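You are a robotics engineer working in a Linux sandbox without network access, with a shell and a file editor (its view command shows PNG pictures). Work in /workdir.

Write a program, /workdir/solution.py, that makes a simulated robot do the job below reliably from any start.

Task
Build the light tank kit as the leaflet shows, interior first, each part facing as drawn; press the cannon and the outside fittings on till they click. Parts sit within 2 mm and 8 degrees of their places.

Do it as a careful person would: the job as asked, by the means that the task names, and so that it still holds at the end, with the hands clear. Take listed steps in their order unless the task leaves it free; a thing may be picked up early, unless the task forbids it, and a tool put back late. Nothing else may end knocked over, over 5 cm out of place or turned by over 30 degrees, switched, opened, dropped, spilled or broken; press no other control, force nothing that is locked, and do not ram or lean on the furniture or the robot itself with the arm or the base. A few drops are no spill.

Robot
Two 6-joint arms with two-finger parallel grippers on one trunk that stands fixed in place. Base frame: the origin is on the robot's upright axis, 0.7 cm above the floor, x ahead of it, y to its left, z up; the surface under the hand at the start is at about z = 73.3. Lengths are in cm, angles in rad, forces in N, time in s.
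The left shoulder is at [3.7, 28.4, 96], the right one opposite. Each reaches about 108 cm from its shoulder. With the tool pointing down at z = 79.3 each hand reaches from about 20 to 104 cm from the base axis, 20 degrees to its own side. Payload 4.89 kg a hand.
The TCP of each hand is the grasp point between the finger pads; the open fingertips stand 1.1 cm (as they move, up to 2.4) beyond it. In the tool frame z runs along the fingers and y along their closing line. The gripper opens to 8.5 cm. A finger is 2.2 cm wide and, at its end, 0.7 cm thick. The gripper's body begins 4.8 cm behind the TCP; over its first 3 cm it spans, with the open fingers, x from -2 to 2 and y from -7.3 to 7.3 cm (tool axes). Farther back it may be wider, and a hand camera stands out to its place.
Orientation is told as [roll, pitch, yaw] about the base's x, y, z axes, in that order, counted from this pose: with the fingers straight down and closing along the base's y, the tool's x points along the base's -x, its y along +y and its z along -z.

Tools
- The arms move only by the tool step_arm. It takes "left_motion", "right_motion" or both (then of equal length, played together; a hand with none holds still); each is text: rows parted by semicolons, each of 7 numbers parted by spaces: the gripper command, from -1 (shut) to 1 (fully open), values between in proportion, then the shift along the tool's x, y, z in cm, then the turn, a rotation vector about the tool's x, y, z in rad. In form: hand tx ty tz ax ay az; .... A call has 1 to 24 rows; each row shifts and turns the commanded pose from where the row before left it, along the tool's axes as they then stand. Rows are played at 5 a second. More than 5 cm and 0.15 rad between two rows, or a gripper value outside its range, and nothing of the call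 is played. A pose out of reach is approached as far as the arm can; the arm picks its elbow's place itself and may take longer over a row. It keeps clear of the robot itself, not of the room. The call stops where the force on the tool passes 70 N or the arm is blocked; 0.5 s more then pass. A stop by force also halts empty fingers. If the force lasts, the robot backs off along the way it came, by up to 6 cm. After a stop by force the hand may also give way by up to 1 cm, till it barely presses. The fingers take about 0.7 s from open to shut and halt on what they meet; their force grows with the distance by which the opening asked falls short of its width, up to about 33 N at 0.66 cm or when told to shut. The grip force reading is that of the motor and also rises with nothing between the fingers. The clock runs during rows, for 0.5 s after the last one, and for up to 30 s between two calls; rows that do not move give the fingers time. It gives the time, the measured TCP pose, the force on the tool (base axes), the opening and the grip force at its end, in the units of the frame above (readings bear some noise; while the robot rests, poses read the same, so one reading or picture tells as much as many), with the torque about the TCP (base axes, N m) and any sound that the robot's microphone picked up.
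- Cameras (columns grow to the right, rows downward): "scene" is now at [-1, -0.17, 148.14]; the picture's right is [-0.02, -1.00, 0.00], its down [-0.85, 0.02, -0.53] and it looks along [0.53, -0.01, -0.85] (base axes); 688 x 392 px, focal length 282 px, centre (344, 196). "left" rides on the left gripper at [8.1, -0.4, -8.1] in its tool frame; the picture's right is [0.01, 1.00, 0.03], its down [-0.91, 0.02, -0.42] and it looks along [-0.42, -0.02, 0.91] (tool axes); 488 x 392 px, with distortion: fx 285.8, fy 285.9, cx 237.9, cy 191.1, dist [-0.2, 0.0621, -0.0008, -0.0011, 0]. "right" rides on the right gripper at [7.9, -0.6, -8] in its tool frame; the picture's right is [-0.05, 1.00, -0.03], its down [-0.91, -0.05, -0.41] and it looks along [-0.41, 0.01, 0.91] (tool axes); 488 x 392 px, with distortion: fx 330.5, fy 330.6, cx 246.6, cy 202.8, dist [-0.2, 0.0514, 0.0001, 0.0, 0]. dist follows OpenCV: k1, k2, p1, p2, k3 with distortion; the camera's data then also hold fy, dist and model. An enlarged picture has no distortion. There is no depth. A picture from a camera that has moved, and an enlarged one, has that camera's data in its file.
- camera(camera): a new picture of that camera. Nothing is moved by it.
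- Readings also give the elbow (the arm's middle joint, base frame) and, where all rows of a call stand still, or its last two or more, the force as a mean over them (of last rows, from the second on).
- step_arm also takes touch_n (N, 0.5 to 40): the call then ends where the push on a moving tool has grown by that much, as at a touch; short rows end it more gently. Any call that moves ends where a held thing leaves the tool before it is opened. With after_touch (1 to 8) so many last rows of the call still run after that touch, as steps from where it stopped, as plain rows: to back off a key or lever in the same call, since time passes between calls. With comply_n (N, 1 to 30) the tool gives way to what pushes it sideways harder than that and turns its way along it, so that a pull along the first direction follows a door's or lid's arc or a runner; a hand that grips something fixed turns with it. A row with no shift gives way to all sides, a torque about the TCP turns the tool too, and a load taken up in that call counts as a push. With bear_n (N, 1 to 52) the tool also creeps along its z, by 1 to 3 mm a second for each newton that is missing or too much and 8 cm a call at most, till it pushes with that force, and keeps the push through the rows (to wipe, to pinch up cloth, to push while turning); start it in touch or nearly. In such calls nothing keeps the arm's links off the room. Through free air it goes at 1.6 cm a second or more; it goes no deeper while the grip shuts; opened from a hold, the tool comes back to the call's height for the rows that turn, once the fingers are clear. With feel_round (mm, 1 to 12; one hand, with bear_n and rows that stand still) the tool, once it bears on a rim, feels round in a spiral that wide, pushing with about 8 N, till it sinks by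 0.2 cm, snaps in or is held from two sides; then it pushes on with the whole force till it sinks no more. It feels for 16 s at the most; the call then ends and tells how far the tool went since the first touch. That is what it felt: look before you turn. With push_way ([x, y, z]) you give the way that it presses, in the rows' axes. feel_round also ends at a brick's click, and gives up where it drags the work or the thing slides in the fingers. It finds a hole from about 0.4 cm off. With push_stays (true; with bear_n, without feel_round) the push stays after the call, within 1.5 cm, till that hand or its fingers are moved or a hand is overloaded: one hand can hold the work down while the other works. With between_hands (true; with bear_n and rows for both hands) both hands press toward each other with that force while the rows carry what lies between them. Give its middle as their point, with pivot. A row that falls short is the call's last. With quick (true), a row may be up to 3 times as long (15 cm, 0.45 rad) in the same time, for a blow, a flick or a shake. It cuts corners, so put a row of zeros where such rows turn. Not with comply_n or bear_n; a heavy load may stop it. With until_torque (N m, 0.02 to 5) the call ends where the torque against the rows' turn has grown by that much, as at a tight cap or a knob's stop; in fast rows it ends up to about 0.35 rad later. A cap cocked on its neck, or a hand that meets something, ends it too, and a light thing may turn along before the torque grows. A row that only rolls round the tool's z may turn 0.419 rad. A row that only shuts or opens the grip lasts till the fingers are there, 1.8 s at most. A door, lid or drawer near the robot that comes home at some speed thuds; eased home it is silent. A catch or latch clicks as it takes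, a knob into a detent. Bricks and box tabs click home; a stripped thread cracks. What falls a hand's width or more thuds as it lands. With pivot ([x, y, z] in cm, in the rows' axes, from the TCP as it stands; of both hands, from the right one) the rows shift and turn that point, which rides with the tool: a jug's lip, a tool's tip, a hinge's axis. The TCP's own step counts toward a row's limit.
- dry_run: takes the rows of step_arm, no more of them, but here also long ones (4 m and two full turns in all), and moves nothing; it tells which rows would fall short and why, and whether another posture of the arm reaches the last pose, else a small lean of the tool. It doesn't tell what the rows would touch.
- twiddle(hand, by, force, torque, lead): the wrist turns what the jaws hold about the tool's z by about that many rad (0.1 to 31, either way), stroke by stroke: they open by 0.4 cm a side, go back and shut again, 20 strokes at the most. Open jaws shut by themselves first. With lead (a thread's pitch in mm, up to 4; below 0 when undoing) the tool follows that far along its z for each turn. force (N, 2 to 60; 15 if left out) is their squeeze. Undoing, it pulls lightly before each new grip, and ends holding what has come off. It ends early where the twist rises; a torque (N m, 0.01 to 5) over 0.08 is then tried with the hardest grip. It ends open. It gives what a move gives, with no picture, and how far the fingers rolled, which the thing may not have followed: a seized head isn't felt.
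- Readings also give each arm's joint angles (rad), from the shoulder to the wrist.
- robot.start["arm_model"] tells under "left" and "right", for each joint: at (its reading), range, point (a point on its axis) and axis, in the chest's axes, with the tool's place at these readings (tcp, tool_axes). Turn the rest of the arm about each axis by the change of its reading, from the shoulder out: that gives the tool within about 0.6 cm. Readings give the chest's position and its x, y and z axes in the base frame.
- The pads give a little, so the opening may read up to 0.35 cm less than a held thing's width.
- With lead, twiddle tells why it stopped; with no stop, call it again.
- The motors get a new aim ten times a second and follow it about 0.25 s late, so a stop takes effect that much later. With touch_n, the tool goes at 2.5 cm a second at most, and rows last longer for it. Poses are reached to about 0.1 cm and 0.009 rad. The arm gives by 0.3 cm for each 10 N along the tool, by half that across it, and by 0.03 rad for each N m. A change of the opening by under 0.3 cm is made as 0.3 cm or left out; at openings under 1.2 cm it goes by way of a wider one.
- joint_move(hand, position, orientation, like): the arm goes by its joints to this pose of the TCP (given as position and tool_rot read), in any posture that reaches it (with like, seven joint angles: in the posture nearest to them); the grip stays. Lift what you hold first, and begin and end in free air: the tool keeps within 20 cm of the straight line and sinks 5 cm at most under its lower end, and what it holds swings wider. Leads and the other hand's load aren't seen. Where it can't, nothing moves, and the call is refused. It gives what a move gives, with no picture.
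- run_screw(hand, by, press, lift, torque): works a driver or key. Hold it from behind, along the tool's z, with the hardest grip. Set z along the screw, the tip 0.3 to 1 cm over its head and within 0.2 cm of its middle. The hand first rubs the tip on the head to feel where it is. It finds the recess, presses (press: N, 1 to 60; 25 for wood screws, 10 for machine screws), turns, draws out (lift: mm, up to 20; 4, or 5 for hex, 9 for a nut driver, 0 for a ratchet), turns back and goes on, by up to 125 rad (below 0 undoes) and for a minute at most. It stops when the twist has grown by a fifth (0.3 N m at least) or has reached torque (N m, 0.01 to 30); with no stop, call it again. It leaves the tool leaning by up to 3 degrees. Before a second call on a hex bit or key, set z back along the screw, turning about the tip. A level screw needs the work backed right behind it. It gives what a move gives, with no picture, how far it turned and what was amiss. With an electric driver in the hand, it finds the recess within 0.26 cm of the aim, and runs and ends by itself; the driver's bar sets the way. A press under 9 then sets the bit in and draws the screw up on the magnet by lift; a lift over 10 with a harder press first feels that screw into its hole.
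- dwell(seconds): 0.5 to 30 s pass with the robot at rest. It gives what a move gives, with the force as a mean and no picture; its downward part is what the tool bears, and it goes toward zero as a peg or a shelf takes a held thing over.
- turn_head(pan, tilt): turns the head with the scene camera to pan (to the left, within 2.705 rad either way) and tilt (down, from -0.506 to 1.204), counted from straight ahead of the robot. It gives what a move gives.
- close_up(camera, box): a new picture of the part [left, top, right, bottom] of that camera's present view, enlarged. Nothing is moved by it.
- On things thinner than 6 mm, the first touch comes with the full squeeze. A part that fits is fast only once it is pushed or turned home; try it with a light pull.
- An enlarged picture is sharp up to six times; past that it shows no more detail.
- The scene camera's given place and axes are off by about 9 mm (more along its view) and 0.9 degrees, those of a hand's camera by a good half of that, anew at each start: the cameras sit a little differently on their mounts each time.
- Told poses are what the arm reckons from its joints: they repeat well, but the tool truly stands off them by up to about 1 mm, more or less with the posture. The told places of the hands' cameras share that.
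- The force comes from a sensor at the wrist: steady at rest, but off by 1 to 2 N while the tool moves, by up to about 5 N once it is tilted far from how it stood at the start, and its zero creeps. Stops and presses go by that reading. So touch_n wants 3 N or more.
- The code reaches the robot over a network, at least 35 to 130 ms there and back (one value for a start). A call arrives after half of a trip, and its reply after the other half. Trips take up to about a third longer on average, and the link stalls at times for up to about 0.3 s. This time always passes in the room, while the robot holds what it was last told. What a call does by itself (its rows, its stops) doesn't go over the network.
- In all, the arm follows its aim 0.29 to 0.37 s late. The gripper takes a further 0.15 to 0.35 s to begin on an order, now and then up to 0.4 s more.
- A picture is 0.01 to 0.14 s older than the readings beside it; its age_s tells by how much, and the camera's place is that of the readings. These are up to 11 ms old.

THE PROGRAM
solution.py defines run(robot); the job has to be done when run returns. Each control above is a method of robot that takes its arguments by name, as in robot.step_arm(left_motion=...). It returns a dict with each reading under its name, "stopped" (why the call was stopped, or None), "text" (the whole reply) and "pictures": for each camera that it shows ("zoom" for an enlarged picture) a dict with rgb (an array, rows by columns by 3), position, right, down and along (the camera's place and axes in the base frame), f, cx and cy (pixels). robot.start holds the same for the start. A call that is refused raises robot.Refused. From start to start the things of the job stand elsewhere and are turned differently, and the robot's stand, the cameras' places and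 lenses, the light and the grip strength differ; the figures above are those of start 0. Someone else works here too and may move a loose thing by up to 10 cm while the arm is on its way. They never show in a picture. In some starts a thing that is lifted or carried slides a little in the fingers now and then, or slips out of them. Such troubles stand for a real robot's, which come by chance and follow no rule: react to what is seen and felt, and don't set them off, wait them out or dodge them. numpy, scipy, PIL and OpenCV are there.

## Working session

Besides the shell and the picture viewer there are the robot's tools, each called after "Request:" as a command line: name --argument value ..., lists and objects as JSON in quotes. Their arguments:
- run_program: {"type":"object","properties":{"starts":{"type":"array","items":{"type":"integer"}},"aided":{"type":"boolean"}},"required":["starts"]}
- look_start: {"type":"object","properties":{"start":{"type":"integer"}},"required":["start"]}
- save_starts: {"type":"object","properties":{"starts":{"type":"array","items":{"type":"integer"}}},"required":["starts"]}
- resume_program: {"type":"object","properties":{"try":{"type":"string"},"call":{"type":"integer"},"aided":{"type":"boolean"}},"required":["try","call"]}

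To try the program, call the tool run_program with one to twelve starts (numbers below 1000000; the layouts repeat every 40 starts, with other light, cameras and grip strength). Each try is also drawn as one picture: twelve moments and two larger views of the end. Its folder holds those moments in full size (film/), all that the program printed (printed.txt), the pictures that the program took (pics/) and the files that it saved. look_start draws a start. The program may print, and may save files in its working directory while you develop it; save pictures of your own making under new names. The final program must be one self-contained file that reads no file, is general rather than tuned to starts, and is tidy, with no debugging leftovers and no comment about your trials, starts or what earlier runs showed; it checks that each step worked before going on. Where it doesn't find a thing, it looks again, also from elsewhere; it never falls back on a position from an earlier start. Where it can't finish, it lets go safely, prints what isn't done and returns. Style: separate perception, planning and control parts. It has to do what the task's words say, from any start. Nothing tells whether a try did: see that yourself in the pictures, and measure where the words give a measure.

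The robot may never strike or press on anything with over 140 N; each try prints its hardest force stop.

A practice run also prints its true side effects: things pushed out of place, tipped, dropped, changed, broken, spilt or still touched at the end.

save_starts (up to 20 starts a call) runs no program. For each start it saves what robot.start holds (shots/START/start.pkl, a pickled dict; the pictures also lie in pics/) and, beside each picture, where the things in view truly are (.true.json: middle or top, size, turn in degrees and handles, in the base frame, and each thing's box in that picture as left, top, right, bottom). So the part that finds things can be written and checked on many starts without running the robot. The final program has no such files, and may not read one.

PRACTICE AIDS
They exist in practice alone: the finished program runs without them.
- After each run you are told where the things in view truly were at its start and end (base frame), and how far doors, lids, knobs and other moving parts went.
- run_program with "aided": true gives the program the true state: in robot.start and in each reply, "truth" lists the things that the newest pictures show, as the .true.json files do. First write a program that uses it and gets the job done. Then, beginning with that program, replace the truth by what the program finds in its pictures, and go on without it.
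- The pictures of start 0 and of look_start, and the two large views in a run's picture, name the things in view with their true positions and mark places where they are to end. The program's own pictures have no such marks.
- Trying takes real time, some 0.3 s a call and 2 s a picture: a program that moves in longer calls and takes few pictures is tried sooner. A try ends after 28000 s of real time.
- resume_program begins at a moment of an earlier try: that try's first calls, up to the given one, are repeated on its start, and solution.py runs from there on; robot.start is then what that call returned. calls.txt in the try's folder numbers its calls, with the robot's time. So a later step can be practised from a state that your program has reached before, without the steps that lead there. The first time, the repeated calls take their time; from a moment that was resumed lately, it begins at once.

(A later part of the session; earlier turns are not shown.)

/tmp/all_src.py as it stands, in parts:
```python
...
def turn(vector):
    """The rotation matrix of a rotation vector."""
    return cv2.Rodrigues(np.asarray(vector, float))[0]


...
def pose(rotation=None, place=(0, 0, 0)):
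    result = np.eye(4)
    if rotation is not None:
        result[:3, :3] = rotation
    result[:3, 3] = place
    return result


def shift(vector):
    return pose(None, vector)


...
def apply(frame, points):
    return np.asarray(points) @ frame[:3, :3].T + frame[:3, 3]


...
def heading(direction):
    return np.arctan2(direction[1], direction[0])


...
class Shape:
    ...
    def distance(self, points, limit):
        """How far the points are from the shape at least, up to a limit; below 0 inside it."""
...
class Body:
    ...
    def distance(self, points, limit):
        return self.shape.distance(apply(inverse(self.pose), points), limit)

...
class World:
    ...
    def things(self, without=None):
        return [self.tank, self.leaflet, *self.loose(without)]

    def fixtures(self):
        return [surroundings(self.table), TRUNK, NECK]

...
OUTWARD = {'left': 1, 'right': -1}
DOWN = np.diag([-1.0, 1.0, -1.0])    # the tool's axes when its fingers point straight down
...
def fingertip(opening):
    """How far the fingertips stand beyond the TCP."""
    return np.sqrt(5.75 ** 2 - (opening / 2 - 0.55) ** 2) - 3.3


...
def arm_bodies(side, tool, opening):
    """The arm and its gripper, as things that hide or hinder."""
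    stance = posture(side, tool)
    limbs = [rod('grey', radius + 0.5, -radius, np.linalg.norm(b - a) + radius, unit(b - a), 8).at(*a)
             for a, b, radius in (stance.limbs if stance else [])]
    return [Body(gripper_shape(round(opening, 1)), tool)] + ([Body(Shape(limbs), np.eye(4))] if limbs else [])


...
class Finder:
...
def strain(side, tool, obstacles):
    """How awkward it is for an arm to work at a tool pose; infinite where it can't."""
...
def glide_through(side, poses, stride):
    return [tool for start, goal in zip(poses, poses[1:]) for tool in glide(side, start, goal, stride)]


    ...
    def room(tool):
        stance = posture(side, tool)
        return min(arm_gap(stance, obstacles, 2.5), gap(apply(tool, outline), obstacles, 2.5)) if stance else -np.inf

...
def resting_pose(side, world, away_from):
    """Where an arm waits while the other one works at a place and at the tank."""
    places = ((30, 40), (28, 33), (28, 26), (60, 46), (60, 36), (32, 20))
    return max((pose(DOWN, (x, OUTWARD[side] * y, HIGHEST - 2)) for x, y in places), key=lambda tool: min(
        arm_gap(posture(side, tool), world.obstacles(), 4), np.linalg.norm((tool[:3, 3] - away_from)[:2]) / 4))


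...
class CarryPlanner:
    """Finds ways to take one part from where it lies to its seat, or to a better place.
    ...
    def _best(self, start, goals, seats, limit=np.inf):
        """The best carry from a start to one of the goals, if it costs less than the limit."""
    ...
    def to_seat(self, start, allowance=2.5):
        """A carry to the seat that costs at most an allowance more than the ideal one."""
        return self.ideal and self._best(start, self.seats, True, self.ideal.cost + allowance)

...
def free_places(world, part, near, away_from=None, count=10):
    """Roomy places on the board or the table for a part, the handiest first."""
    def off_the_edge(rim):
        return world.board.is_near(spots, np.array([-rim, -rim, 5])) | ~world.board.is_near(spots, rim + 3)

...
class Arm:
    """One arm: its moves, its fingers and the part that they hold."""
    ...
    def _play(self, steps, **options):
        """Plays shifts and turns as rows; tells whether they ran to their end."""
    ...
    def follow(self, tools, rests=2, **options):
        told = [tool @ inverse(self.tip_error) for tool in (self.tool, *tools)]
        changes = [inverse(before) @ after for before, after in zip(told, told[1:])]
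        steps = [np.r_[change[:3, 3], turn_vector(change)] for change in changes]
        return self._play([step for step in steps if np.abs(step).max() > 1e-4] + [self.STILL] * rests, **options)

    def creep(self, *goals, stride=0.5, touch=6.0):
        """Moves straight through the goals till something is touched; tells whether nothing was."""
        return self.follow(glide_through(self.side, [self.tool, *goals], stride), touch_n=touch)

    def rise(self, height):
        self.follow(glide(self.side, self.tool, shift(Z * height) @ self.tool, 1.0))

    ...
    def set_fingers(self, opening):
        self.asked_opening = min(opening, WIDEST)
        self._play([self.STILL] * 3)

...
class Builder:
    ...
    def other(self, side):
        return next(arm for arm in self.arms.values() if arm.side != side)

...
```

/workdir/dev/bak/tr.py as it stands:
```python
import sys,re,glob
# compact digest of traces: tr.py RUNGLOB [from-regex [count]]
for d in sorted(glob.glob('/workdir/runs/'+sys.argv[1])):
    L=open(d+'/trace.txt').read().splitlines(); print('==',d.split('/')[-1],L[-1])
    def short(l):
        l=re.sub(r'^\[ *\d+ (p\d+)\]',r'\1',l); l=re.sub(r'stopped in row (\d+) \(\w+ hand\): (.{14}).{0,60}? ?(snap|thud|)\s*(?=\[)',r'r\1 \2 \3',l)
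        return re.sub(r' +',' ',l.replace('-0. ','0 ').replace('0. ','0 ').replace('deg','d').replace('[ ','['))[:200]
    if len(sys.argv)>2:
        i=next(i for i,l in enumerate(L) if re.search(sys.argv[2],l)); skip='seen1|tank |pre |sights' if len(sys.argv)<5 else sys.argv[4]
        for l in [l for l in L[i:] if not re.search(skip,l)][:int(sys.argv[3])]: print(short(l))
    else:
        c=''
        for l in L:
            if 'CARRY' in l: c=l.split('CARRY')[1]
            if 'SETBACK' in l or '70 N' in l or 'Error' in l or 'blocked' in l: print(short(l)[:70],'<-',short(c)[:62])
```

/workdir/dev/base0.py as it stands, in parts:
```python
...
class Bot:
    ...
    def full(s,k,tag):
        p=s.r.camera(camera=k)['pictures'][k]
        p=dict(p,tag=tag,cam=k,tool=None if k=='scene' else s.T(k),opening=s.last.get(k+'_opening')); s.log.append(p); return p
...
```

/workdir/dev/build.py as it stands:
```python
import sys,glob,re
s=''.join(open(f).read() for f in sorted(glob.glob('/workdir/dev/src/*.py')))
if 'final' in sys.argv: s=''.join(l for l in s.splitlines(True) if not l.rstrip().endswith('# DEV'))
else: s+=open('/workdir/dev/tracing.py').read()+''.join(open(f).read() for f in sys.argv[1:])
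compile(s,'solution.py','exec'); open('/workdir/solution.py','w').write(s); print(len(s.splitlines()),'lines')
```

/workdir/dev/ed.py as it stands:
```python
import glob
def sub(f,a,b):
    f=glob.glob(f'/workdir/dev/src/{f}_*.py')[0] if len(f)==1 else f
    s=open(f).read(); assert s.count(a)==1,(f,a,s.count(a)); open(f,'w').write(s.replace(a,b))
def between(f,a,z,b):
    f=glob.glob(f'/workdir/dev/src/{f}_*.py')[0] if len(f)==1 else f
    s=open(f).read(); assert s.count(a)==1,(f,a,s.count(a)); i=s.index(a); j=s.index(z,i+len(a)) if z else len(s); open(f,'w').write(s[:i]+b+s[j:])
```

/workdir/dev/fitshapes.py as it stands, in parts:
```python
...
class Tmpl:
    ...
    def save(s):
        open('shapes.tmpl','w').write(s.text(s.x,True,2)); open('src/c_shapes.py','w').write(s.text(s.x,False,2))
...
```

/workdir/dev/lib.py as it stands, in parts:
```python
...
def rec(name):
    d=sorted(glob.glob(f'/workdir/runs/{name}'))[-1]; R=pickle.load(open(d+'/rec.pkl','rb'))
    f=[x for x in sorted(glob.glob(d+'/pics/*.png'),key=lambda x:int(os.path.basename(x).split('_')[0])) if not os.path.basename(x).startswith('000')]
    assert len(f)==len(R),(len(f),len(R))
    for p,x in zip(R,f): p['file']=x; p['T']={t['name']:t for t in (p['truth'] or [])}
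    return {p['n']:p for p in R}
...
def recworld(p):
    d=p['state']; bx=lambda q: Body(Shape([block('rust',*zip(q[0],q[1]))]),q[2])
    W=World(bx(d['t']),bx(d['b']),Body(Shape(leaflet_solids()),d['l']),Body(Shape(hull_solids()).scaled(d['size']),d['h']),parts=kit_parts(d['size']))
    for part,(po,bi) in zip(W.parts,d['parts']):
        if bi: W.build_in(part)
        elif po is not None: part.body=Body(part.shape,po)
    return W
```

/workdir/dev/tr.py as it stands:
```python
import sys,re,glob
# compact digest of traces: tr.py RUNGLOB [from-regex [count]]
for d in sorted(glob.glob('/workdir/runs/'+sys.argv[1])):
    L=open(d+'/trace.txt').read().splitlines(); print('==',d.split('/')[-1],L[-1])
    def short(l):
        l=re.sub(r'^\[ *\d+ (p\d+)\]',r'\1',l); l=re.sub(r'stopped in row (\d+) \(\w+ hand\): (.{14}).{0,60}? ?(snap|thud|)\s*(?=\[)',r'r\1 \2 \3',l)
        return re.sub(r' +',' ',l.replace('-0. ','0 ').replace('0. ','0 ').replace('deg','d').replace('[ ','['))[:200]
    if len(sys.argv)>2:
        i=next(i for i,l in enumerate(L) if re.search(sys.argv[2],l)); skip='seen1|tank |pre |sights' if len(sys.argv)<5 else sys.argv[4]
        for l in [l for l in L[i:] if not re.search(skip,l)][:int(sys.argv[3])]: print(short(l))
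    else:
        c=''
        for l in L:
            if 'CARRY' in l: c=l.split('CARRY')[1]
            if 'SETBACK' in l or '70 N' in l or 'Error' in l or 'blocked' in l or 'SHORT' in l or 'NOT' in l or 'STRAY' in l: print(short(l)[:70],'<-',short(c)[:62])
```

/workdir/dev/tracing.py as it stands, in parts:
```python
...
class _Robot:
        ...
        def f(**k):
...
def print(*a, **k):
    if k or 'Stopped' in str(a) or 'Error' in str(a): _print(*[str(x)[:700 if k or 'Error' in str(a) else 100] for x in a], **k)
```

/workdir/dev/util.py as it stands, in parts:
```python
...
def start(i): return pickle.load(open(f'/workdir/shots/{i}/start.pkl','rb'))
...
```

Request:
run_program --starts '[2,25,36,12,10,11]' --aided true

```text
start 2: the program ran to its end; ended at 1403 s after 606 calls; force stops 0; side effects: none; picture: runs/018_start2/film.png
truly, at the start (base frame, cm): tank lower hull middle [72.4, -1.9, 78.2], turned -107.0 degrees; model gearbox middle [76.9, 28.0, 77.4], turned -106.0 degrees; model seat middle [59.1, -8.9, 77.6], turned -63.0 degrees; shell bin middle [72.4, -37.2, 77.5], turned -99.0 degrees; model engine middle [80.0, -17.0, 77.5], turned -52.0 degrees; model radiator middle [80.4, 34.6, 77.5], turned -10.0 degrees; model fuel cell middle [86.7, -39.9, 75.7], turned -54.0 degrees; tank nose deck middle [55.8, -39.0, 76.8], turned 93.0 degrees; tank turret deck middle [72.9, -46.3, 76.1], turned 70.0 degrees; tank grille deck middle [68.4, 31.4, 76.7], turned 117.0 degrees; tank exhaust deck middle [69.7, 22.6, 77.0], turned -67.0 degrees; tank turret middle [56.5, -26.0, 77.4], turned -89.0 degrees; model cannon middle [58.5, 20.5, 76.6], turned 97.0 degrees; tank cupola middle [58.1, 36.2, 76.6], turned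 38.0 degrees; model searchlight middle [65.6, -26.8, 76.4], turned -48.0 degrees; round tank hatch middle [78.0, 15.6, 76.4], turned 112.0 degrees
truly, at the end (base frame, cm): tank lower hull middle [72.0, -1.7, 78.2], turned -106.0 degrees; model gearbox middle [69.7, -9.7, 79.0], turned 74.0 degrees; model seat middle [70.6, -6.7, 79.2], turned -106.0 degrees; model engine middle [73.1, 2.1, 79.1], turned 74.0 degrees; model radiator middle [74.2, 5.6, 79.1], turned -106.0 degrees; tank nose deck middle [69.8, -9.3, 81.3], turned -106.0 degrees; tank turret deck middle [71.4, -3.7, 81.3], turned -106.0 degrees; tank grille deck middle [73.0, 1.6, 81.0], turned -106.0 degrees; tank exhaust deck middle [74.5, 6.7, 81.4], turned -106.0 degrees; tank turret middle [71.1, -4.7, 83.6], turned -106.0 degrees; model cannon middle [69.3, -11.2, 83.4], turned -106.0 degrees; tank cupola middle [72.6, -2.9, 85.4], turned 29.0 degrees; model searchlight middle [69.4, -4.5, 85.7], turned -106.0 degrees; round tank hatch middle [72.5, -10.6, 82.6], turned 93.0 degrees; model locker middle [65.9, -2.1, 80.9], turned 74.0 degrees; model fuel drum middle [79.9, 4.6, 81.4], turned 73.0 degrees

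start 25: the program ran to its end; ended at 954 s after 374 calls; force stops 0; side effects: none; picture: runs/018_start25/film.png
truly, at the start (base frame, cm): tank lower hull middle [72.8, 4.3, 77.5], turned -89.0 degrees; model gearbox middle [78.6, 30.4, 76.7], turned -150.0 degrees; model seat middle [55.0, 5.7, 76.9], turned 81.0 degrees; shell bin middle [84.3, -19.7, 76.8], turned 37.0 degrees; model engine middle [87.4, -40.5, 75.9], turned -131.0 degrees; model radiator middle [78.2, 39.1, 76.8], turned -54.0 degrees; model fuel cell middle [56.1, -16.7, 76.7], turned 52.0 degrees; tank nose deck middle [63.5, -21.5, 76.2], turned -5.0 degrees; tank turret deck middle [71.9, -43.6, 75.4], turned -88.0 degrees; tank grille deck middle [70.2, 24.3, 75.9], turned 71.0 degrees; tank exhaust deck middle [69.8, 33.8, 76.3], turned 99.0 degrees; tank turret middle [72.3, -25.2, 76.7], turned -40.0 degrees; model cannon middle [61.1, 21.1, 75.9], turned -77.0 degrees; tank cupola middle [54.5, 27.2, 75.8], turned -110.0 degrees; model searchlight middle [61.3, -37.6, 74.8], turned 16.0 degrees; round tank hatch middle [79.0, 19.4, 75.7], turned -175.0 degrees
truly, at the end (base frame, cm): tank lower hull middle [72.8, 4.3, 77.5], turned -88.0 degrees; model gearbox middle [73.1, -4.2, 78.3], turned 91.0 degrees; model seat middle [73.0, -0.9, 78.5], turned -88.0 degrees; shell bin middle [72.9, 3.1, 78.4], turned 92.0 degrees; model engine middle [72.7, 8.4, 78.4], turned 92.0 degrees; model radiator middle [72.5, 12.0, 78.4], turned -88.0 degrees; model fuel cell middle [72.5, 14.1, 78.3], turned 92.0 degrees; tank nose deck middle [73.1, -3.8, 80.7], turned -88.0 degrees; tank turret deck middle [80.0, -47.3, 75.4], turned -88.0 degrees; tank grille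 deck middle [70.2, 24.3, 75.9], turned 71.0 degrees; tank exhaust deck middle [69.8, 33.8, 76.3], turned 99.0 degrees; tank turret middle [72.3, -25.2, 76.7], turned -40.0 degrees; model cannon middle [61.1, 21.1, 75.9], turned -77.0 degrees; tank cupola middle [54.5, 27.2, 75.8], turned -110.0 degrees; model searchlight middle [61.3, -37.6, 74.8], turned 16.0 degrees; round tank hatch middle [79.0, 19.4, 75.7], turned -175.0 degrees
Stopped: the turret deck could not be built in. Parts not built in: turret deck, exhaust deck, grill

start 36: the program ran to its end; ended at 1251 s after 401 calls; force stops 0; side effects: none; picture: runs/018_start36/film.png
truly, at the start (base frame, cm): tank lower hull middle [71.0, -1.9, 78.3], turned -99.0 degrees; model gearbox middle [78.4, 30.1, 77.5], turned 100.0 degrees; model seat middle [50.8, 4.4, 76.8], turned -105.0 degrees; shell bin middle [57.4, -31.8, 77.6], turned -107.0 degrees; model engine middle [77.5, -21.3, 77.5], turned -166.0 degrees; model radiator middle [77.7, 35.2, 77.5], turned -170.0 degrees; model fuel cell middle [57.8, -7.0, 77.5], turned 100.0 degrees; tank nose deck middle [68.6, 31.7, 76.9], turned 79.0 degrees; tank turret deck middle [78.5, -46.2, 76.1], turned -132.0 degrees; tank grille deck middle [83.4, -30.5, 76.6], turned 167.0 degrees; tank exhaust deck middle [68.6, 20.6, 77.0], turned 84.0 degrees; tank turret middle [60.4, -45.8, 76.6], turned -126.0 degrees; model cannon middle [58.9, 23.2, 76.6], turned 77.0 degrees; tank cupola middle [71.1, -23.2, 76.5], turned 35.0 degrees; model searchlight middle [53.8, 18.8, 76.4], turned -99.0 degrees; round tank hatch middle [81.7, 26.7, 76.3], turned 178.0 degrees
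truly, at the end (base frame, cm): tank lower hull middle [71.0, -1.8, 78.3], turned -99.0 degrees; model gearbox middle [69.6, -10.6, 79.2], turned 81.0 degrees; shell bin middle [70.7, -3.1, 79.3], turned -99.0 degrees; model engine middle [71.7, 2.4, 79.2], turned -99.0 degrees; model radiator middle [72.3, 6.1, 79.2], turned 81.0 degrees; model fuel cell middle [72.6, 8.3, 79.2], turned 81.0 degrees; tank nose deck middle [69.6, -10.2, 81.6], turned -99.0 degrees; tank turret deck middle [78.5, -46.2, 76.1], turned -132.0 degrees; tank grille deck middle [94.0, -33.7, 75.8], turned 90.0 degrees; tank exhaust deck middle [68.6, 20.6, 77.0], turned 84.0 degrees; tank turret middle [60.4, -45.8, 76.6], turned -126.0 degrees; model cannon middle [58.9, 23.2, 76.6], turned 77.0 degrees; tank cupola middle [71.1, -23.2, 76.5], turned 35.0 degrees; model searchlight middle [53.8, 18.8, 76.4], turned -99.0 degrees; round tank hatch middle [81.7, 26.7, 76.3], turned 178.0 degrees; model locker middle [78.2, 22.7, 76.5], turned 93.0 degrees
Stopped: the turret deck could not be built in. Parts not built in: turret deck, exhaust deck, grill

start 12: the program ran to its end; ended at 1215 s after 562 calls; force stops 0; side effects: none; picture: runs/018_start12/film.png
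truly, at the start (base frame, cm): tank lower hull middle [55.3, -4.1, 77.8], turned 78.0 degrees; model gearbox middle [63.0, 21.8, 77.0], turned 89.0 degrees; model seat middle [37.5, 13.5, 77.2], turned 89.0 degrees; shell bin middle [53.5, -39.1, 77.1], turned 22.0 degrees; model engine middle [60.4, -27.1, 77.1], turned 41.0 degrees; model radiator middle [63.5, 27.8, 77.1], turned -69.0 degrees; model fuel cell middle [37.0, -13.6, 77.0], turned -38.0 degrees; tank nose deck middle [50.5, -50.5, 75.7], turned 89.0 degrees; tank turret deck middle [55.0, 23.4, 76.5], turned -105.0 degrees; tank grille deck middle [54.7, 14.2, 76.2], turned 96.0 degrees; tank exhaust deck middle [45.4, -30.5, 76.6], turned -81.0 degrees; tank turret middle [37.1, -24.1, 77.0], turned -90.0 degrees; model cannon middle [44.1, 16.5, 76.2], turned -84.0 degrees; tank cupola middle [40.8, 32.6, 76.1], turned 174.0 degrees; model searchlight middle [41.3, -45.3, 75.5], turned -90.0 degrees; round tank hatch middle [64.9, 14.9, 76.0], turned 57.0 degrees
truly, at the end (base frame, cm): tank lower hull middle [55.3, -4.1, 77.8], turned 79.0 degrees; model gearbox middle [56.9, 4.2, 78.6], turned 78.0 degrees; model seat middle [56.3, 1.0, 78.8], turned 78.0 degrees; model engine middle [54.5, -8.0, 78.7], turned 79.0 degrees; model radiator middle [53.8, -11.6, 78.7], turned -102.0 degrees; tank nose deck middle [56.9, 3.8, 81.0], turned 78.0 degrees; tank turret deck middle [55.7, -2.1, 81.0], turned 78.0 degrees; tank grille deck middle [54.6, -7.6, 80.7], turned 79.0 degrees; tank exhaust deck middle [53.5, -12.9, 81.0], turned 79.0 degrees; tank turret middle [55.9, -1.0, 83.2], turned 78.0 degrees; model cannon middle [57.3, 5.6, 83.1], turned 78.0 degrees; tank cupola middle [54.6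, -3.0, 85.1], turned 168.0 degrees; model searchlight middle [57.6, -1.2, 85.4], turned 77.0 degrees; round tank hatch middle [54.2, 4.8, 82.2], turned 68.0 degrees; model locker middle [50.0, -0.9, 80.6], turned -102.0 degrees; model fuel drum middle [47.9, -11.1, 81.0], turned 79.0 degrees

start 10: the program ran to its end; ended at 1221 s after 557 calls; force stops 0; side effects: none; picture: runs/018_start10/film.png
truly, at the start (base frame, cm): tank lower hull middle [63.6, -0.7, 77.0], turned -95.0 degrees; model gearbox middle [71.5, 24.7, 76.1], turned -76.0 degrees; model seat middle [44.9, -17.6, 76.3], turned -174.0 degrees; shell bin middle [67.1, -31.2, 76.2], turned 2.0 degrees; model engine middle [50.1, -31.3, 76.2], turned -130.0 degrees; model radiator middle [44.7, -3.6, 76.2], turned 83.0 degrees; model fuel cell middle [73.2, 30.6, 76.1], turned 93.0 degrees; tank nose deck middle [60.5, -22.3, 75.6], turned -4.0 degrees; tank turret deck middle [63.0, 20.5, 75.6], turned 88.0 degrees; tank grille deck middle [62.1, -36.6, 75.3], turned -112.0 degrees; tank exhaust deck middle [62.1, 28.5, 75.7], turned 83.0 degrees; tank turret middle [58.1, -47.5, 75.2], turned -153.0 degrees; model cannon middle [54.4, 18.4, 75.3], turned 82.0 degrees; tank cupola middle [50.4, 2.6, 75.2], turned -29.0 degrees; model searchlight middle [72.0, -46.0, 74.6], turned -57.0 degrees; round tank hatch middle [74.6, 13.4, 75.0], turned 96.0 degrees
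truly, at the end (base frame, cm): tank lower hull middle [63.5, -0.8, 77.0], turned -94.0 degrees; model gearbox middle [62.9, -9.5, 77.8], turned -94.0 degrees; model fuel cell middle [64.3, 9.2, 77.8], turned 86.0 degrees; tank nose deck middle [62.9, -9.1, 80.2], turned -94.0 degrees; tank turret deck middle [63.4, -3.0, 80.2], turned -94.0 degrees; tank grille deck middle [63.9, 2.9, 79.9], turned -94.0 degrees; tank exhaust deck middle [64.3, 8.4, 80.3], turned -94.0 degrees; tank turret middle [63.3, -4.1, 82.6], turned -94.0 degrees; model cannon middle [62.8, -11.1, 82.4], turned -95.0 degrees; tank cupola middle [64.4, -1.9, 84.5], turned -4.0 degrees; model searchlight middle [61.6, -4.2, 84.8], turned -94.0 degrees; round tank hatch middle [65.9, -9.8, 81.5], turned 67.0 degrees; model locker middle [69.4, -3.4, 79.8], turned -94.0 degrees; model fuel drum middle [70.3, 7.4, 80.3], turned 85.0 degrees; model locker middle [57.3, -2.5, 79.8], turned 86.0 degrees; model fuel drum middle [58.2, 8.4, 80.3], turned 85.0 degrees

start 11: the program ran to its end; ended at 1301 s after 596 calls; force stops 0; side effects: none; picture: runs/018_start11/film.png
truly, at the start (base frame, cm): tank lower hull middle [57.8, 1.5, 76.8], turned 71.0 degrees; model gearbox middle [61.7, 35.5, 76.0], turned -72.0 degrees; model seat middle [65.9, 39.2, 76.2], turned -102.0 degrees; shell bin middle [51.5, -22.9, 76.1], turned 119.0 degrees; model engine middle [69.2, -17.1, 76.1], turned 45.0 degrees; model radiator middle [54.3, 20.4, 76.1], turned 134.0 degrees; model fuel cell middle [61.2, 40.4, 76.0], turned 116.0 degrees; tank nose deck middle [51.1, 34.7, 75.5], turned -76.0 degrees; tank turret deck middle [60.1, -25.9, 75.5], turned -88.0 degrees;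 tank grille deck middle [53.9, 26.8, 75.2], turned 96.0 degrees; tank exhaust deck middle [59.8, -18.4, 75.6], turned -84.0 degrees; tank turret middle [51.4, -40.5, 75.1], turned 53.0 degrees; model cannon middle [44.9, 25.2, 75.2], turned 87.0 degrees; tank cupola middle [40.6, 40.0, 75.1], turned 171.0 degrees; model searchlight middle [73.5, -28.2, 74.9], turned 16.0 degrees; round tank hatch middle [64.5, 19.5, 74.9], turned 62.0 degrees
truly, at the end (base frame, cm): tank lower hull middle [57.8, 1.5, 76.8], turned 72.0 degrees; model gearbox middle [60.6, 9.8, 77.7], turned 72.0 degrees; model seat middle [59.5, 6.7, 77.8], turned 72.0 degrees; model engine middle [56.5, -2.4, 77.7], turned 72.0 degrees; model radiator middle [55.3, -6.0, 77.7], turned 72.0 degrees; model fuel cell middle [54.7, -7.9, 77.7], turned 71.0 degrees; tank nose deck middle [60.5, 9.4, 80.1], turned 72.0 degrees; tank turret deck middle [58.5, 3.6, 80.1], turned 71.0 degrees; tank grille deck middle [56.7, -1.9, 79.8], turned 72.0 degrees; tank exhaust deck middle [54.9, -7.2, 80.1], turned 71.0 degrees; tank turret middle [58.9, 4.7, 82.4], turned 72.0 degrees; model cannon middle [61.1, 11.3, 82.3], turned 71.0 degrees; tank cupola middle [57.3, 2.8, 84.3], turned 116.0 degrees; model searchlight middle [60.6, 4.3, 84.6], turned 70.0 degrees; round tank hatch middle [57.8, 10.9, 81.4], turned 38.0 degrees; model locker middle [52.8, 5.5, 79.7], turned -109.0 degrees
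```

```bash
cd /workdir/dev; python tr.py '018_*' | cut -c1-135 | awk '{k=$2$3$4$5$6$7$8$9$10$11$12$13; if(k!=p)print; p=k}'; cat /tmp/views.txt | cut -c1-200;  python tr.py '018_start25' 'BUILT nose' 16 'seen1|tank |stopped in' | cut -c1-150;  python tr.py '018_start36' 'BUILT nose' 12 'seen1|tank |stopped in|pre|held|let go' | cut -c1-150
```

```text
== 018_start10 [1456 p192] END
p78 SETBACK it has turned in the fingers <-  turret deck left c4.1 t0/0 X z1.48 w6.07 f0.45 o1.1 SEAT
p78 SETBACK it has slipped from the fingers <-  turret deck left c4.1 t0/0 X z1.48 w6.07 f0.45 o1.1 SEAT
p99 SETBACK it has slipped from the fingers <-  exhaust deck right c2.7 t0/0 X z0.92 w5.55 f0.00 o1.1 SEAT
p170 SHORT right [45.1 -2.24 75.62] [-4.13 0.07 -2.38] [-0.3 0.3 -0.1] <-  drum right c9.8 t26/59 X z0.69 w3.77 f0.45 o1.1 MOVE [47.94 
== 018_start11 [1544 p190] END
p106 SETBACK it has moved <-  cannon left c1.0 t0/0 Y z0.56 w2.70 f0.00 o1.1 SEAT
== 018_start12 [1477 p181] END
p50 STRAY shell bin 0.43 (array([53.5, -39.1, 77.1]), array([-0., 0.,  <-  seat left c1.3 t0/0 Y z0.81 w2.61 f0.00 o1.1 SEAT
p81 SETBACK the fingers did not get hold of it <-  turret deck left c4.0 t0/0 X z1.41 w5.83 f0.45 o1.1 SEAT
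p142 seated NOT 0.52 [0 0.02 0 ] [0 0 0.1]d | 0.63 [0.05 -0.25 -0.37]  <-  hatch left c2.3 t0/0 Y z0.25 w2.11 f0.00 o1.1 SEAT
== 018_start2 [1614 p207] END
p42 SETBACK it has moved <-  shell bin right c1.5 t0/0 Y z1.23 w3.19 f0.00 o1.1 SEAT
p53 STRAY shell bin 0.29 (array([80 , -35.5, 77.6]), array([0., 0., 1. <-  shell bin right c1.5 t0/0 Y z1.23 w3.19 f0.00 o1.1 SEAT
p82 STRAY fuel cell 0.40 (array([86.8, -40.1, 75.8]), array([0.69, -0. <-  radiator left c1.2 t0/0 Y z2.18 w3.59 f0.00 o1.1 SEAT
p87 STRAY fuel cell 0.42 (array([58. , 0.7, 76.6]), array([0.71, 0.71, <-  fuel cell right c1.2 t1/0 Y z1.71 w3.59 f0.00 o1.1 MOVE [57.
p103 SETBACK it has slipped from the fingers <-  turret deck right c2.1 t30/30 X z0.91 w5.79 f0.00 o1.1 MOVE [
p166 seated NOT 0.60 [0.02 0 0 ] [0 0 0.]d | 0.74 [0 0.13 -0.24] [-1.4 <-  hatch left c2.5 t0/0 Y z0.39 w2.10 f0.00 o1.1 SEAT
p183 SETBACK it meets something over its seat <-  drum left c1.2 t16/0 X z0.43 w3.59 f0.00 o1.1 SEAT
== 018_start25 [1232 p195] END
p74 SETBACK it has moved <-  turret deck right c4.2 t9/9 X z0.78 w5.89 f0.00 o1.1 MOVE [79
p85 SETBACK there is no way to take it <- 
p195 SETBACK the turret deck could not be built in <- 
== 018_start36 [15828 p199] END
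p37 SETBACK the fingers did not get hold of it <-  seat right c1.2 t0/0 Y z0.42 w2.76 f0.00 o1.1 SEAT
p78 SETBACK it has moved <-  nose deck left c3.2 t0/0 X z0.91 w6.16 f0.22 o1.1 SEAT
p99 SETBACK there is no way to take it <- 
p199 SETBACK the turret deck could not be built in <- 
25 45 []
39 47 [(128.0, -27.0)]
22 46 []
12 44 []
27 48 [(129.0, -13.0), (122.0, -4.0), (115.0, 4.0)]
1 44 []
17 42 []
4 44 []
== 018_start25 [1232 p195] END
p71 BUILT nose deck
p73 seen2 turret deck 0.78 [72. -43.6 75.3] t0 | unseen []
p73 CARRY turret deck right c4.2 t9/9 X z0.78 w5.89 f0.00 o1.1 MOVE [79.14 -16.51 76.17]
p74 pre 0.00 [0.01 -0.02 0 ] [0 0 -1.7]d
p74 SETBACK it has moved
p85 seen2 turret deck 0.88 [80 -47.3 75.3] t0 | unseen []
p85 NO CARRY
p85 SETBACK there is no way to take it
p96 seen2 turret deck 0.76 [80 -47.4 75.3] t0 | unseen []
p96 NO CARRY
p96 SETBACK there is no way to take it
p107 seen2 turret deck 0.82 [80 -47.3 75.4] t0 | unseen []
p107 NO CARRY
p107 SETBACK there is no way to take it
p118 seen2 turret deck 0.76 [80 -47.4 75.3] t0 | unseen []
p118 NO CARRY
== 018_start36 [15828 p199] END
p92 BUILT nose deck
p94 seen2 turret deck 0.85 [78.5 -46.2 76. ] t0 | unseen []
p94 CARRY grille deck right c1.5 t0/0 X z1.20 w5.53 f0.00 o1.1 MOVE [93.99 -33.7 75.77]
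p96 seen2 grille deck 0.80 [83.3 -30.5 76.6] t0 | unseen []
p96 CARRY grille deck right c1.3 t0/0 X z0.60 w5.53 f0.00 o1.1 MOVE [93.99 -33.7 75.77]
p99 seen2 turret deck 0.87 [78.4 -46.1 76.1] t0 | unseen []
p99 NO CARRY
p99 SETBACK there is no way to take it
p109 seen2 turret deck 0.78 [78.5 -46.2 76. ] t0 | unseen []
p109 NO CARRY
p109 SETBACK there is no way to take it
p119 seen2 turret deck 0.76 [78.4 -46.2 76. ] t0 | unseen []
```

```bash
cd /workdir/dev; cat > t30.py <<'E'
from lib import *
import time
R=rec(sys.argv[1]); W=recworld(R[int(sys.argv[2])]); other={'left':'right','right':'left'}
p=next(p for p in W.parts if not p.built_in)
rest={k:resting_pose(k,W,p.body.middle) for k in OUTWARD}; H={k:arm_bodies(other[k],rest[other[k]],8.5) for k in OUTWARD}
P=CarryPlanner(p,W,H); c=P.ideal; print(p.size,p.body.middle,p.body.bottom,W.table.pose[2,3],'ideal',c and (c.cost,c.fall,apply(c.grasp.hold,[0,0,fingertip(c.grasp.width)])))
for q in free_places(W,p,p.body.middle):
    t=time.time(); G=P.stands(0,q); c=P._best(p.body,G,False); t1=time.time(); print(np.round(q),len(G),c and round(c.cost,1),[int(bool(P._best(p.body,[g],False))) for g in G],[int(bool(P.to_seat(g))) for g in G],'%.1f %.1f'%(t1-t,time.time()-t1))
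im=np.full((700,900,3),255,np.uint8); f=lambda q: np.int32(np.column_stack([450-6*q[:,1],850-6*q[:,0]]))
for b in [W.table,W.board,*W.things()]: cv2.polylines(im,[cv2.convexHull(f(b.points))],True,(255,0,0) if b is p.body else (0,0,0))
for q in f(np.array(free_places(W,p,p.body.middle))): cv2.circle(im,tuple(q),3,(0,160,0),-1)
Image.fromarray(im[100:620,60:840]).save('v/a.png')
E
timeout 500 python t30.py 018_start36 99
```

```text
1.0627774791856985 [ 78.461 -46.209  76.024] 74.74001649844715 74.74001649844715 ideal (np.float64(3.925864251157309), 0.45, array([0.   , 0.015, 1.513]))
[ 76. -47.  75.] 8 2.1 [0, 0, 0, 1, 1, 1, 0, 0] [0, 0, 0, 0, 0, 0, 0, 0] 0.1 1.7
[ 83. -47.  75.] 8 2.1 [0, 0, 0, 1, 1, 1, 0, 0] [0, 0, 0, 0, 0, 0, 0, 0] 0.0 1.6
[ 89. -48.  75.] 8 2.2 [0, 0, 0, 0, 1, 1, 0, 0] [0, 0, 0, 0, 0, 0, 0, 0] 0.0 0.5
[ 96. -48.  75.] 8 2.3 [0, 0, 0, 0, 1, 1, 0, 0] [0, 0, 0, 0, 0, 0, 0, 0] 0.0 0.4
[93. 31. 75.] 8 None [0, 0, 0, 0, 0, 0, 0, 0] [0, 1, 0, 1, 1, 1, 1, 1] 0.0 2.6
[110. -33.  75.] 8 None [0, 0, 0, 0, 0, 0, 0, 0] [0, 0, 0, 0, 0, 0, 0, 0] 0.0 0.0
[102. -48.  75.] 8 2.5 [0, 0, 0, 0, 0, 1, 0, 0] [0, 0, 0, 0, 0, 0, 0, 0] 0.0 0.2
[110. -39.  75.] 8 None [0, 0, 0, 0, 0, 0, 0, 0] [0, 0, 0, 0, 0, 0, 0, 0] 0.0 0.0
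[100.  31.  75.] 8 None [0, 0, 0, 0, 0, 0, 0, 0] [0, 0, 0, 0, 0, 0, 0, 0] 0.0 1.5
[94. 37. 75.] 8 None [0, 0, 0, 0, 0, 0, 0, 0] [1, 1, 0, 1, 1, 1, 1, 1] 0.0 2.8
```

View /workdir/dev/v/a.png

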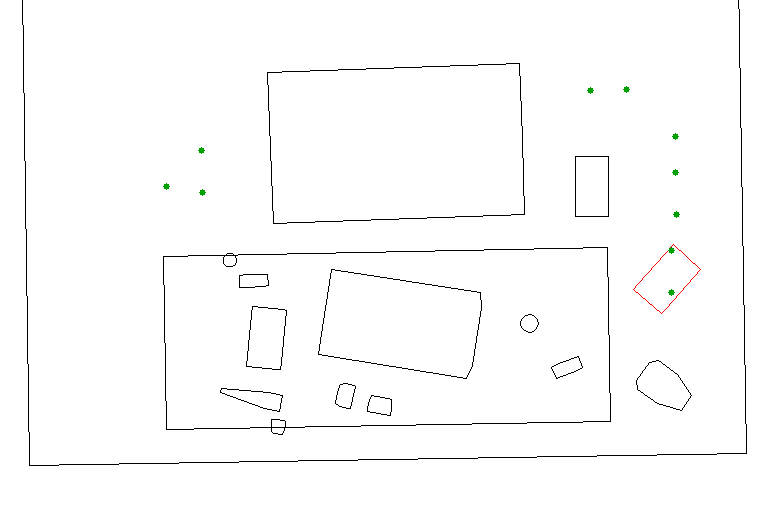

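```bash
cd /workdir/dev && cat > e7.py <<'E'
from ed import *
between('j',"    room = np.min([thing.distance(spots + Z * height","def next_carry",'''    room = np.min([thing.distance(spots + Z * height, radius + 4)
                   for thing in world.things(without=part) for height in (0.6, 1.5, 4.0)], axis=0)
    handy = (world.tank.middle + [50, 0, world.level]) / 2
    cost = (0.1 * np.linalg.norm(spots - handy, axis=1) + 0.04 * np.linalg.norm(spots - near, axis=1)
            - room - off_the_edge(radius + 1))
    spots, places = spots[np.argsort(cost)][room[np.argsort(cost)] > 0.6 * radius + 1], []
    while len(spots) and len(places) < count:
        tool = pose(DOWN, spots[0] + 3 * Z)
        in_reach = any(strain(side, tool, [world.leaflet, *world.fixtures()]) < np.inf for side in OUTWARD)
        places += [tuple(spots[0])] * in_reach
        spots = spots[np.linalg.norm(spots - spots[0], axis=1) > (6 if in_reach else 2)]
    return places


''')
E
python e7.py; python t30.py 018_start36 99 | cut -c1-120; cat > x_drag.py <<'E'

def run(robot):
    import builtins
    P=builtins.print
    arms={s:Arm(robot,s) for s in OUTWARD}; T={t['name']:t for t in robot.start['truth']}
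    for name,top in (('tank turret deck',.7),('tank turret',1.1),('tank exhaust deck',.7),('tank nose deck',.9)):
        if name not in T: continue
        c=np.array(T[name]['centre']); side='right' if c[1]<0 else 'left'; arm=arms[side]
        d=Y if c[1]<-40 else -X
        R=turn(np.cross(Z,d)*.6)@turn(Z*heading(d if d[1] else -d))@DOWN
        tool=pose(R,c+top*Z)@shift(-2.42*Z); arm.set_fingers(0)
        up=lambda t: pose(t[:3,:3],[*t[:2,3],95])
        arm.follow(glide_through(side,[arm.tool,up(tool),shift(4*Z)@tool],3)); arm.creep(shift(-Z)@tool,stride=.3,touch=4)
        out=[]
        for k in range(2):
            arm._play([np.r_[.4*d@arm.tool[:3,:3],0,0,0]]*4,bear_n=4,push_way=(-arm.tool[2,:3]).tolist()); out.append(arm.force)
        P(name[5:],d[:2],*out); arm.rise(18)
E
python build.py x_drag.py
```

```text
1.0627774791856985 [ 78.461 -46.209  76.024] 74.74001649844715 74.74001649844715 ideal (np.float64(3.925864251157309), 0
[ 79. -32.  76.] 0 None [] [] 0.0 0.0
[ 62. -20.  76.] 8 2.0 [1, 1, 1, 1, 1, 1, 1, 1] [1, 1, 1, 1, 1, 1, 1, 1] 0.1 8.2
[93. 30. 75.] 8 None [0, 0, 0, 0, 0, 0, 0, 0] [0, 1, 0, 1, 1, 1, 1, 1] 0.0 2.5
[71. 33. 76.] 2 4.2 [0, 1] [0, 1] 0.0 0.7
[ 79. -26.  76.] 2 2.2 [1, 1] [1, 1] 0.0 1.6
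[93. 36. 75.] 8 None [0, 0, 0, 0, 0, 0, 0, 0] [1, 1, 0, 1, 1, 1, 1, 1] 0.0 2.8
[ 73. -31.  76.] 2 2.1 [1, 1] [1, 1] 0.0 0.9
[63. 48. 75.] 8 None [0, 0, 0, 0, 0, 0, 0, 0] [1, 1, 1, 1, 1, 1, 1, 1] 0.0 4.2
[70. 48. 75.] 8 None [0, 0, 0, 0, 0, 0, 0, 0] [1, 1, 1, 1, 1, 1, 1, 1] 0.0 4.0
[77. 48. 75.] 8 None [0, 0, 0, 0, 0, 0, 0, 0] [1, 1, 0, 1, 1, 1, 1, 1] 0.0 3.3
2450 lines
```

Request:
run_program --starts '[25,36]' --aided true

```text
start 25: the program ran to its end; ended at 72 s after 25 calls; force stops 0; side effects: none; picture: runs/019_start25/film.png
truly, at the start (base frame, cm): tank lower hull middle [72.8, 4.3, 77.5], turned -89.0 degrees; model gearbox middle [78.6, 30.4, 76.7], turned -150.0 degrees; model seat middle [55.0, 5.7, 76.9], turned 81.0 degrees; shell bin middle [84.3, -19.7, 76.8], turned 37.0 degrees; model engine middle [87.4, -40.5, 75.9], turned -131.0 degrees; model radiator middle [78.2, 39.1, 76.8], turned -54.0 degrees; model fuel cell middle [56.1, -16.7, 76.7], turned 52.0 degrees; tank nose deck middle [63.5, -21.5, 76.2], turned -5.0 degrees; tank turret deck middle [71.9, -43.6, 75.4], turned -88.0 degrees; tank grille deck middle [70.2, 24.3, 75.9], turned 71.0 degrees; tank exhaust deck middle [69.8, 33.8, 76.3], turned 99.0 degrees; tank turret middle [72.3, -25.2, 76.7], turned -40.0 degrees; model cannon middle [61.1, 21.1, 75.9], turned -77.0 degrees; tank cupola middle [54.5, 27.2, 75.8], turned -110.0 degrees; model searchlight middle [61.3, -37.6, 74.8], turned 16.0 degrees; round tank hatch middle [79.0, 19.4, 75.7], turned -175.0 degrees
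truly, at the end (base frame, cm): tank lower hull middle [72.8, 4.3, 77.5], turned -89.0 degrees; model gearbox middle [78.6, 30.4, 76.7], turned -150.0 degrees; model seat middle [55.0, 5.7, 76.9], turned 81.0 degrees; shell bin middle [84.3, -19.7, 76.8], turned 37.0 degrees; model engine middle [87.4, -40.5, 75.9], turned -131.0 degrees; model radiator middle [78.2, 39.1, 76.8], turned -54.0 degrees; model fuel cell middle [53.4, -19.8, 75.0], turned 47.0 degrees; tank nose deck middle [59.8, -21.3, 76.2], turned -10.0 degrees; tank turret deck middle [72.0, -40.1, 75.4], turned -90.0 degrees; tank grille deck middle [70.2, 24.3, 75.9], turned 71.0 degrees; tank exhaust deck middle [66.7, 33.7, 76.3], turned 99.0 degrees; tank turret middle [69.7, -25.2, 76.7], turned -40.0 degrees; model cannon middle [61.1, 21.1, 75.9], turned -77.0 degrees; tank cupola middle [54.5, 27.2, 75.8], turned -110.0 degrees; model searchlight middle [61.3, -37.6, 74.8], turned 16.0 degrees; round tank hatch middle [79.0, 19.4, 75.7], turned -175.0 degrees
turret deck [0. 1.] [ 1.3 -0.6  1.8] [ 1.8 -1.8  4.6]
turret [-1. -0.] [ 1.8 -0.4  4.2] [ 2.3 -0.4  4.3]
exhaust deck [-1. -0.] [ 0.7 -2.8  3.2] [ 0.3 -3.1  3.8]
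nose deck [-1. -0.] [1.1 0.2 1.8] [1.5 0.4 4.3]

start 36: the program ran to its end; ended at 68 s after 24 calls; force stops 0; side effects: none; picture: runs/019_start36/film.png
truly, at the start (base frame, cm): tank lower hull middle [71.0, -1.9, 78.3], turned -99.0 degrees; model gearbox middle [78.4, 30.1, 77.5], turned 100.0 degrees; model seat middle [50.8, 4.4, 76.8], turned -105.0 degrees; shell bin middle [57.4, -31.8, 77.6], turned -107.0 degrees; model engine middle [77.5, -21.3, 77.5], turned -166.0 degrees; model radiator middle [77.7, 35.2, 77.5], turned -170.0 degrees; model fuel cell middle [57.8, -7.0, 77.5], turned 100.0 degrees; tank nose deck middle [68.6, 31.7, 76.9], turned 79.0 degrees; tank turret deck middle [78.5, -46.2, 76.1], turned -132.0 degrees; tank grille deck middle [83.4, -30.5, 76.6], turned 167.0 degrees; tank exhaust deck middle [68.6, 20.6, 77.0], turned 84.0 degrees; tank turret middle [60.4, -45.8, 76.6], turned -126.0 degrees; model cannon middle [58.9, 23.2, 76.6], turned 77.0 degrees; tank cupola middle [71.1, -23.2, 76.5], turned 35.0 degrees; model searchlight middle [53.8, 18.8, 76.4], turned -99.0 degrees; round tank hatch middle [81.7, 26.7, 76.3], turned 178.0 degrees
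truly, at the end (base frame, cm): tank lower hull middle [71.0, -1.9, 78.3], turned -99.0 degrees; model gearbox middle [78.4, 30.1, 77.5], turned 100.0 degrees; model seat middle [50.8, 4.4, 76.8], turned -105.0 degrees; shell bin middle [57.4, -31.8, 77.6], turned -107.0 degrees; model engine middle [77.5, -21.3, 77.5], turned -166.0 degrees; model radiator middle [77.7, 35.2, 77.5], turned -170.0 degrees; model fuel cell middle [57.8, -7.0, 77.5], turned 100.0 degrees; tank nose deck middle [65.3, 31.7, 76.9], turned 79.0 degrees; tank turret deck middle [79.3, -44.6, 76.1], turned -132.0 degrees; tank grille deck middle [83.4, -30.5, 76.6], turned 167.0 degrees; tank exhaust deck middle [65.4, 20.7, 77.0], turned 84.0 degrees; tank turret middle [60.3, -46.2, 76.6], turned -125.0 degrees; model cannon middle [58.9, 23.2, 76.6], turned 77.0 degrees; tank cupola middle [71.1, -23.2, 76.5], turned 35.0 degrees; model searchlight middle [53.8, 18.8, 76.4], turned -99.0 degrees; round tank hatch middle [81.7, 26.7, 76.3], turned 178.0 degrees
turret deck [0. 1.] [-0.9 -1.2  3.6] [-0.4 -2.1  5.1]
turret [0. 1.] [-0.7 -2.3  4.5] [-0.9  0.7  6.6]
exhaust deck [-1. -0.] [ 2.2 -0.3  4.5] [ 2.8 -0.4  4.1]
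nose deck [-1. -0.] [ 2.5 -0.9  4.1] [ 2.7 -1.4  4.6]
```

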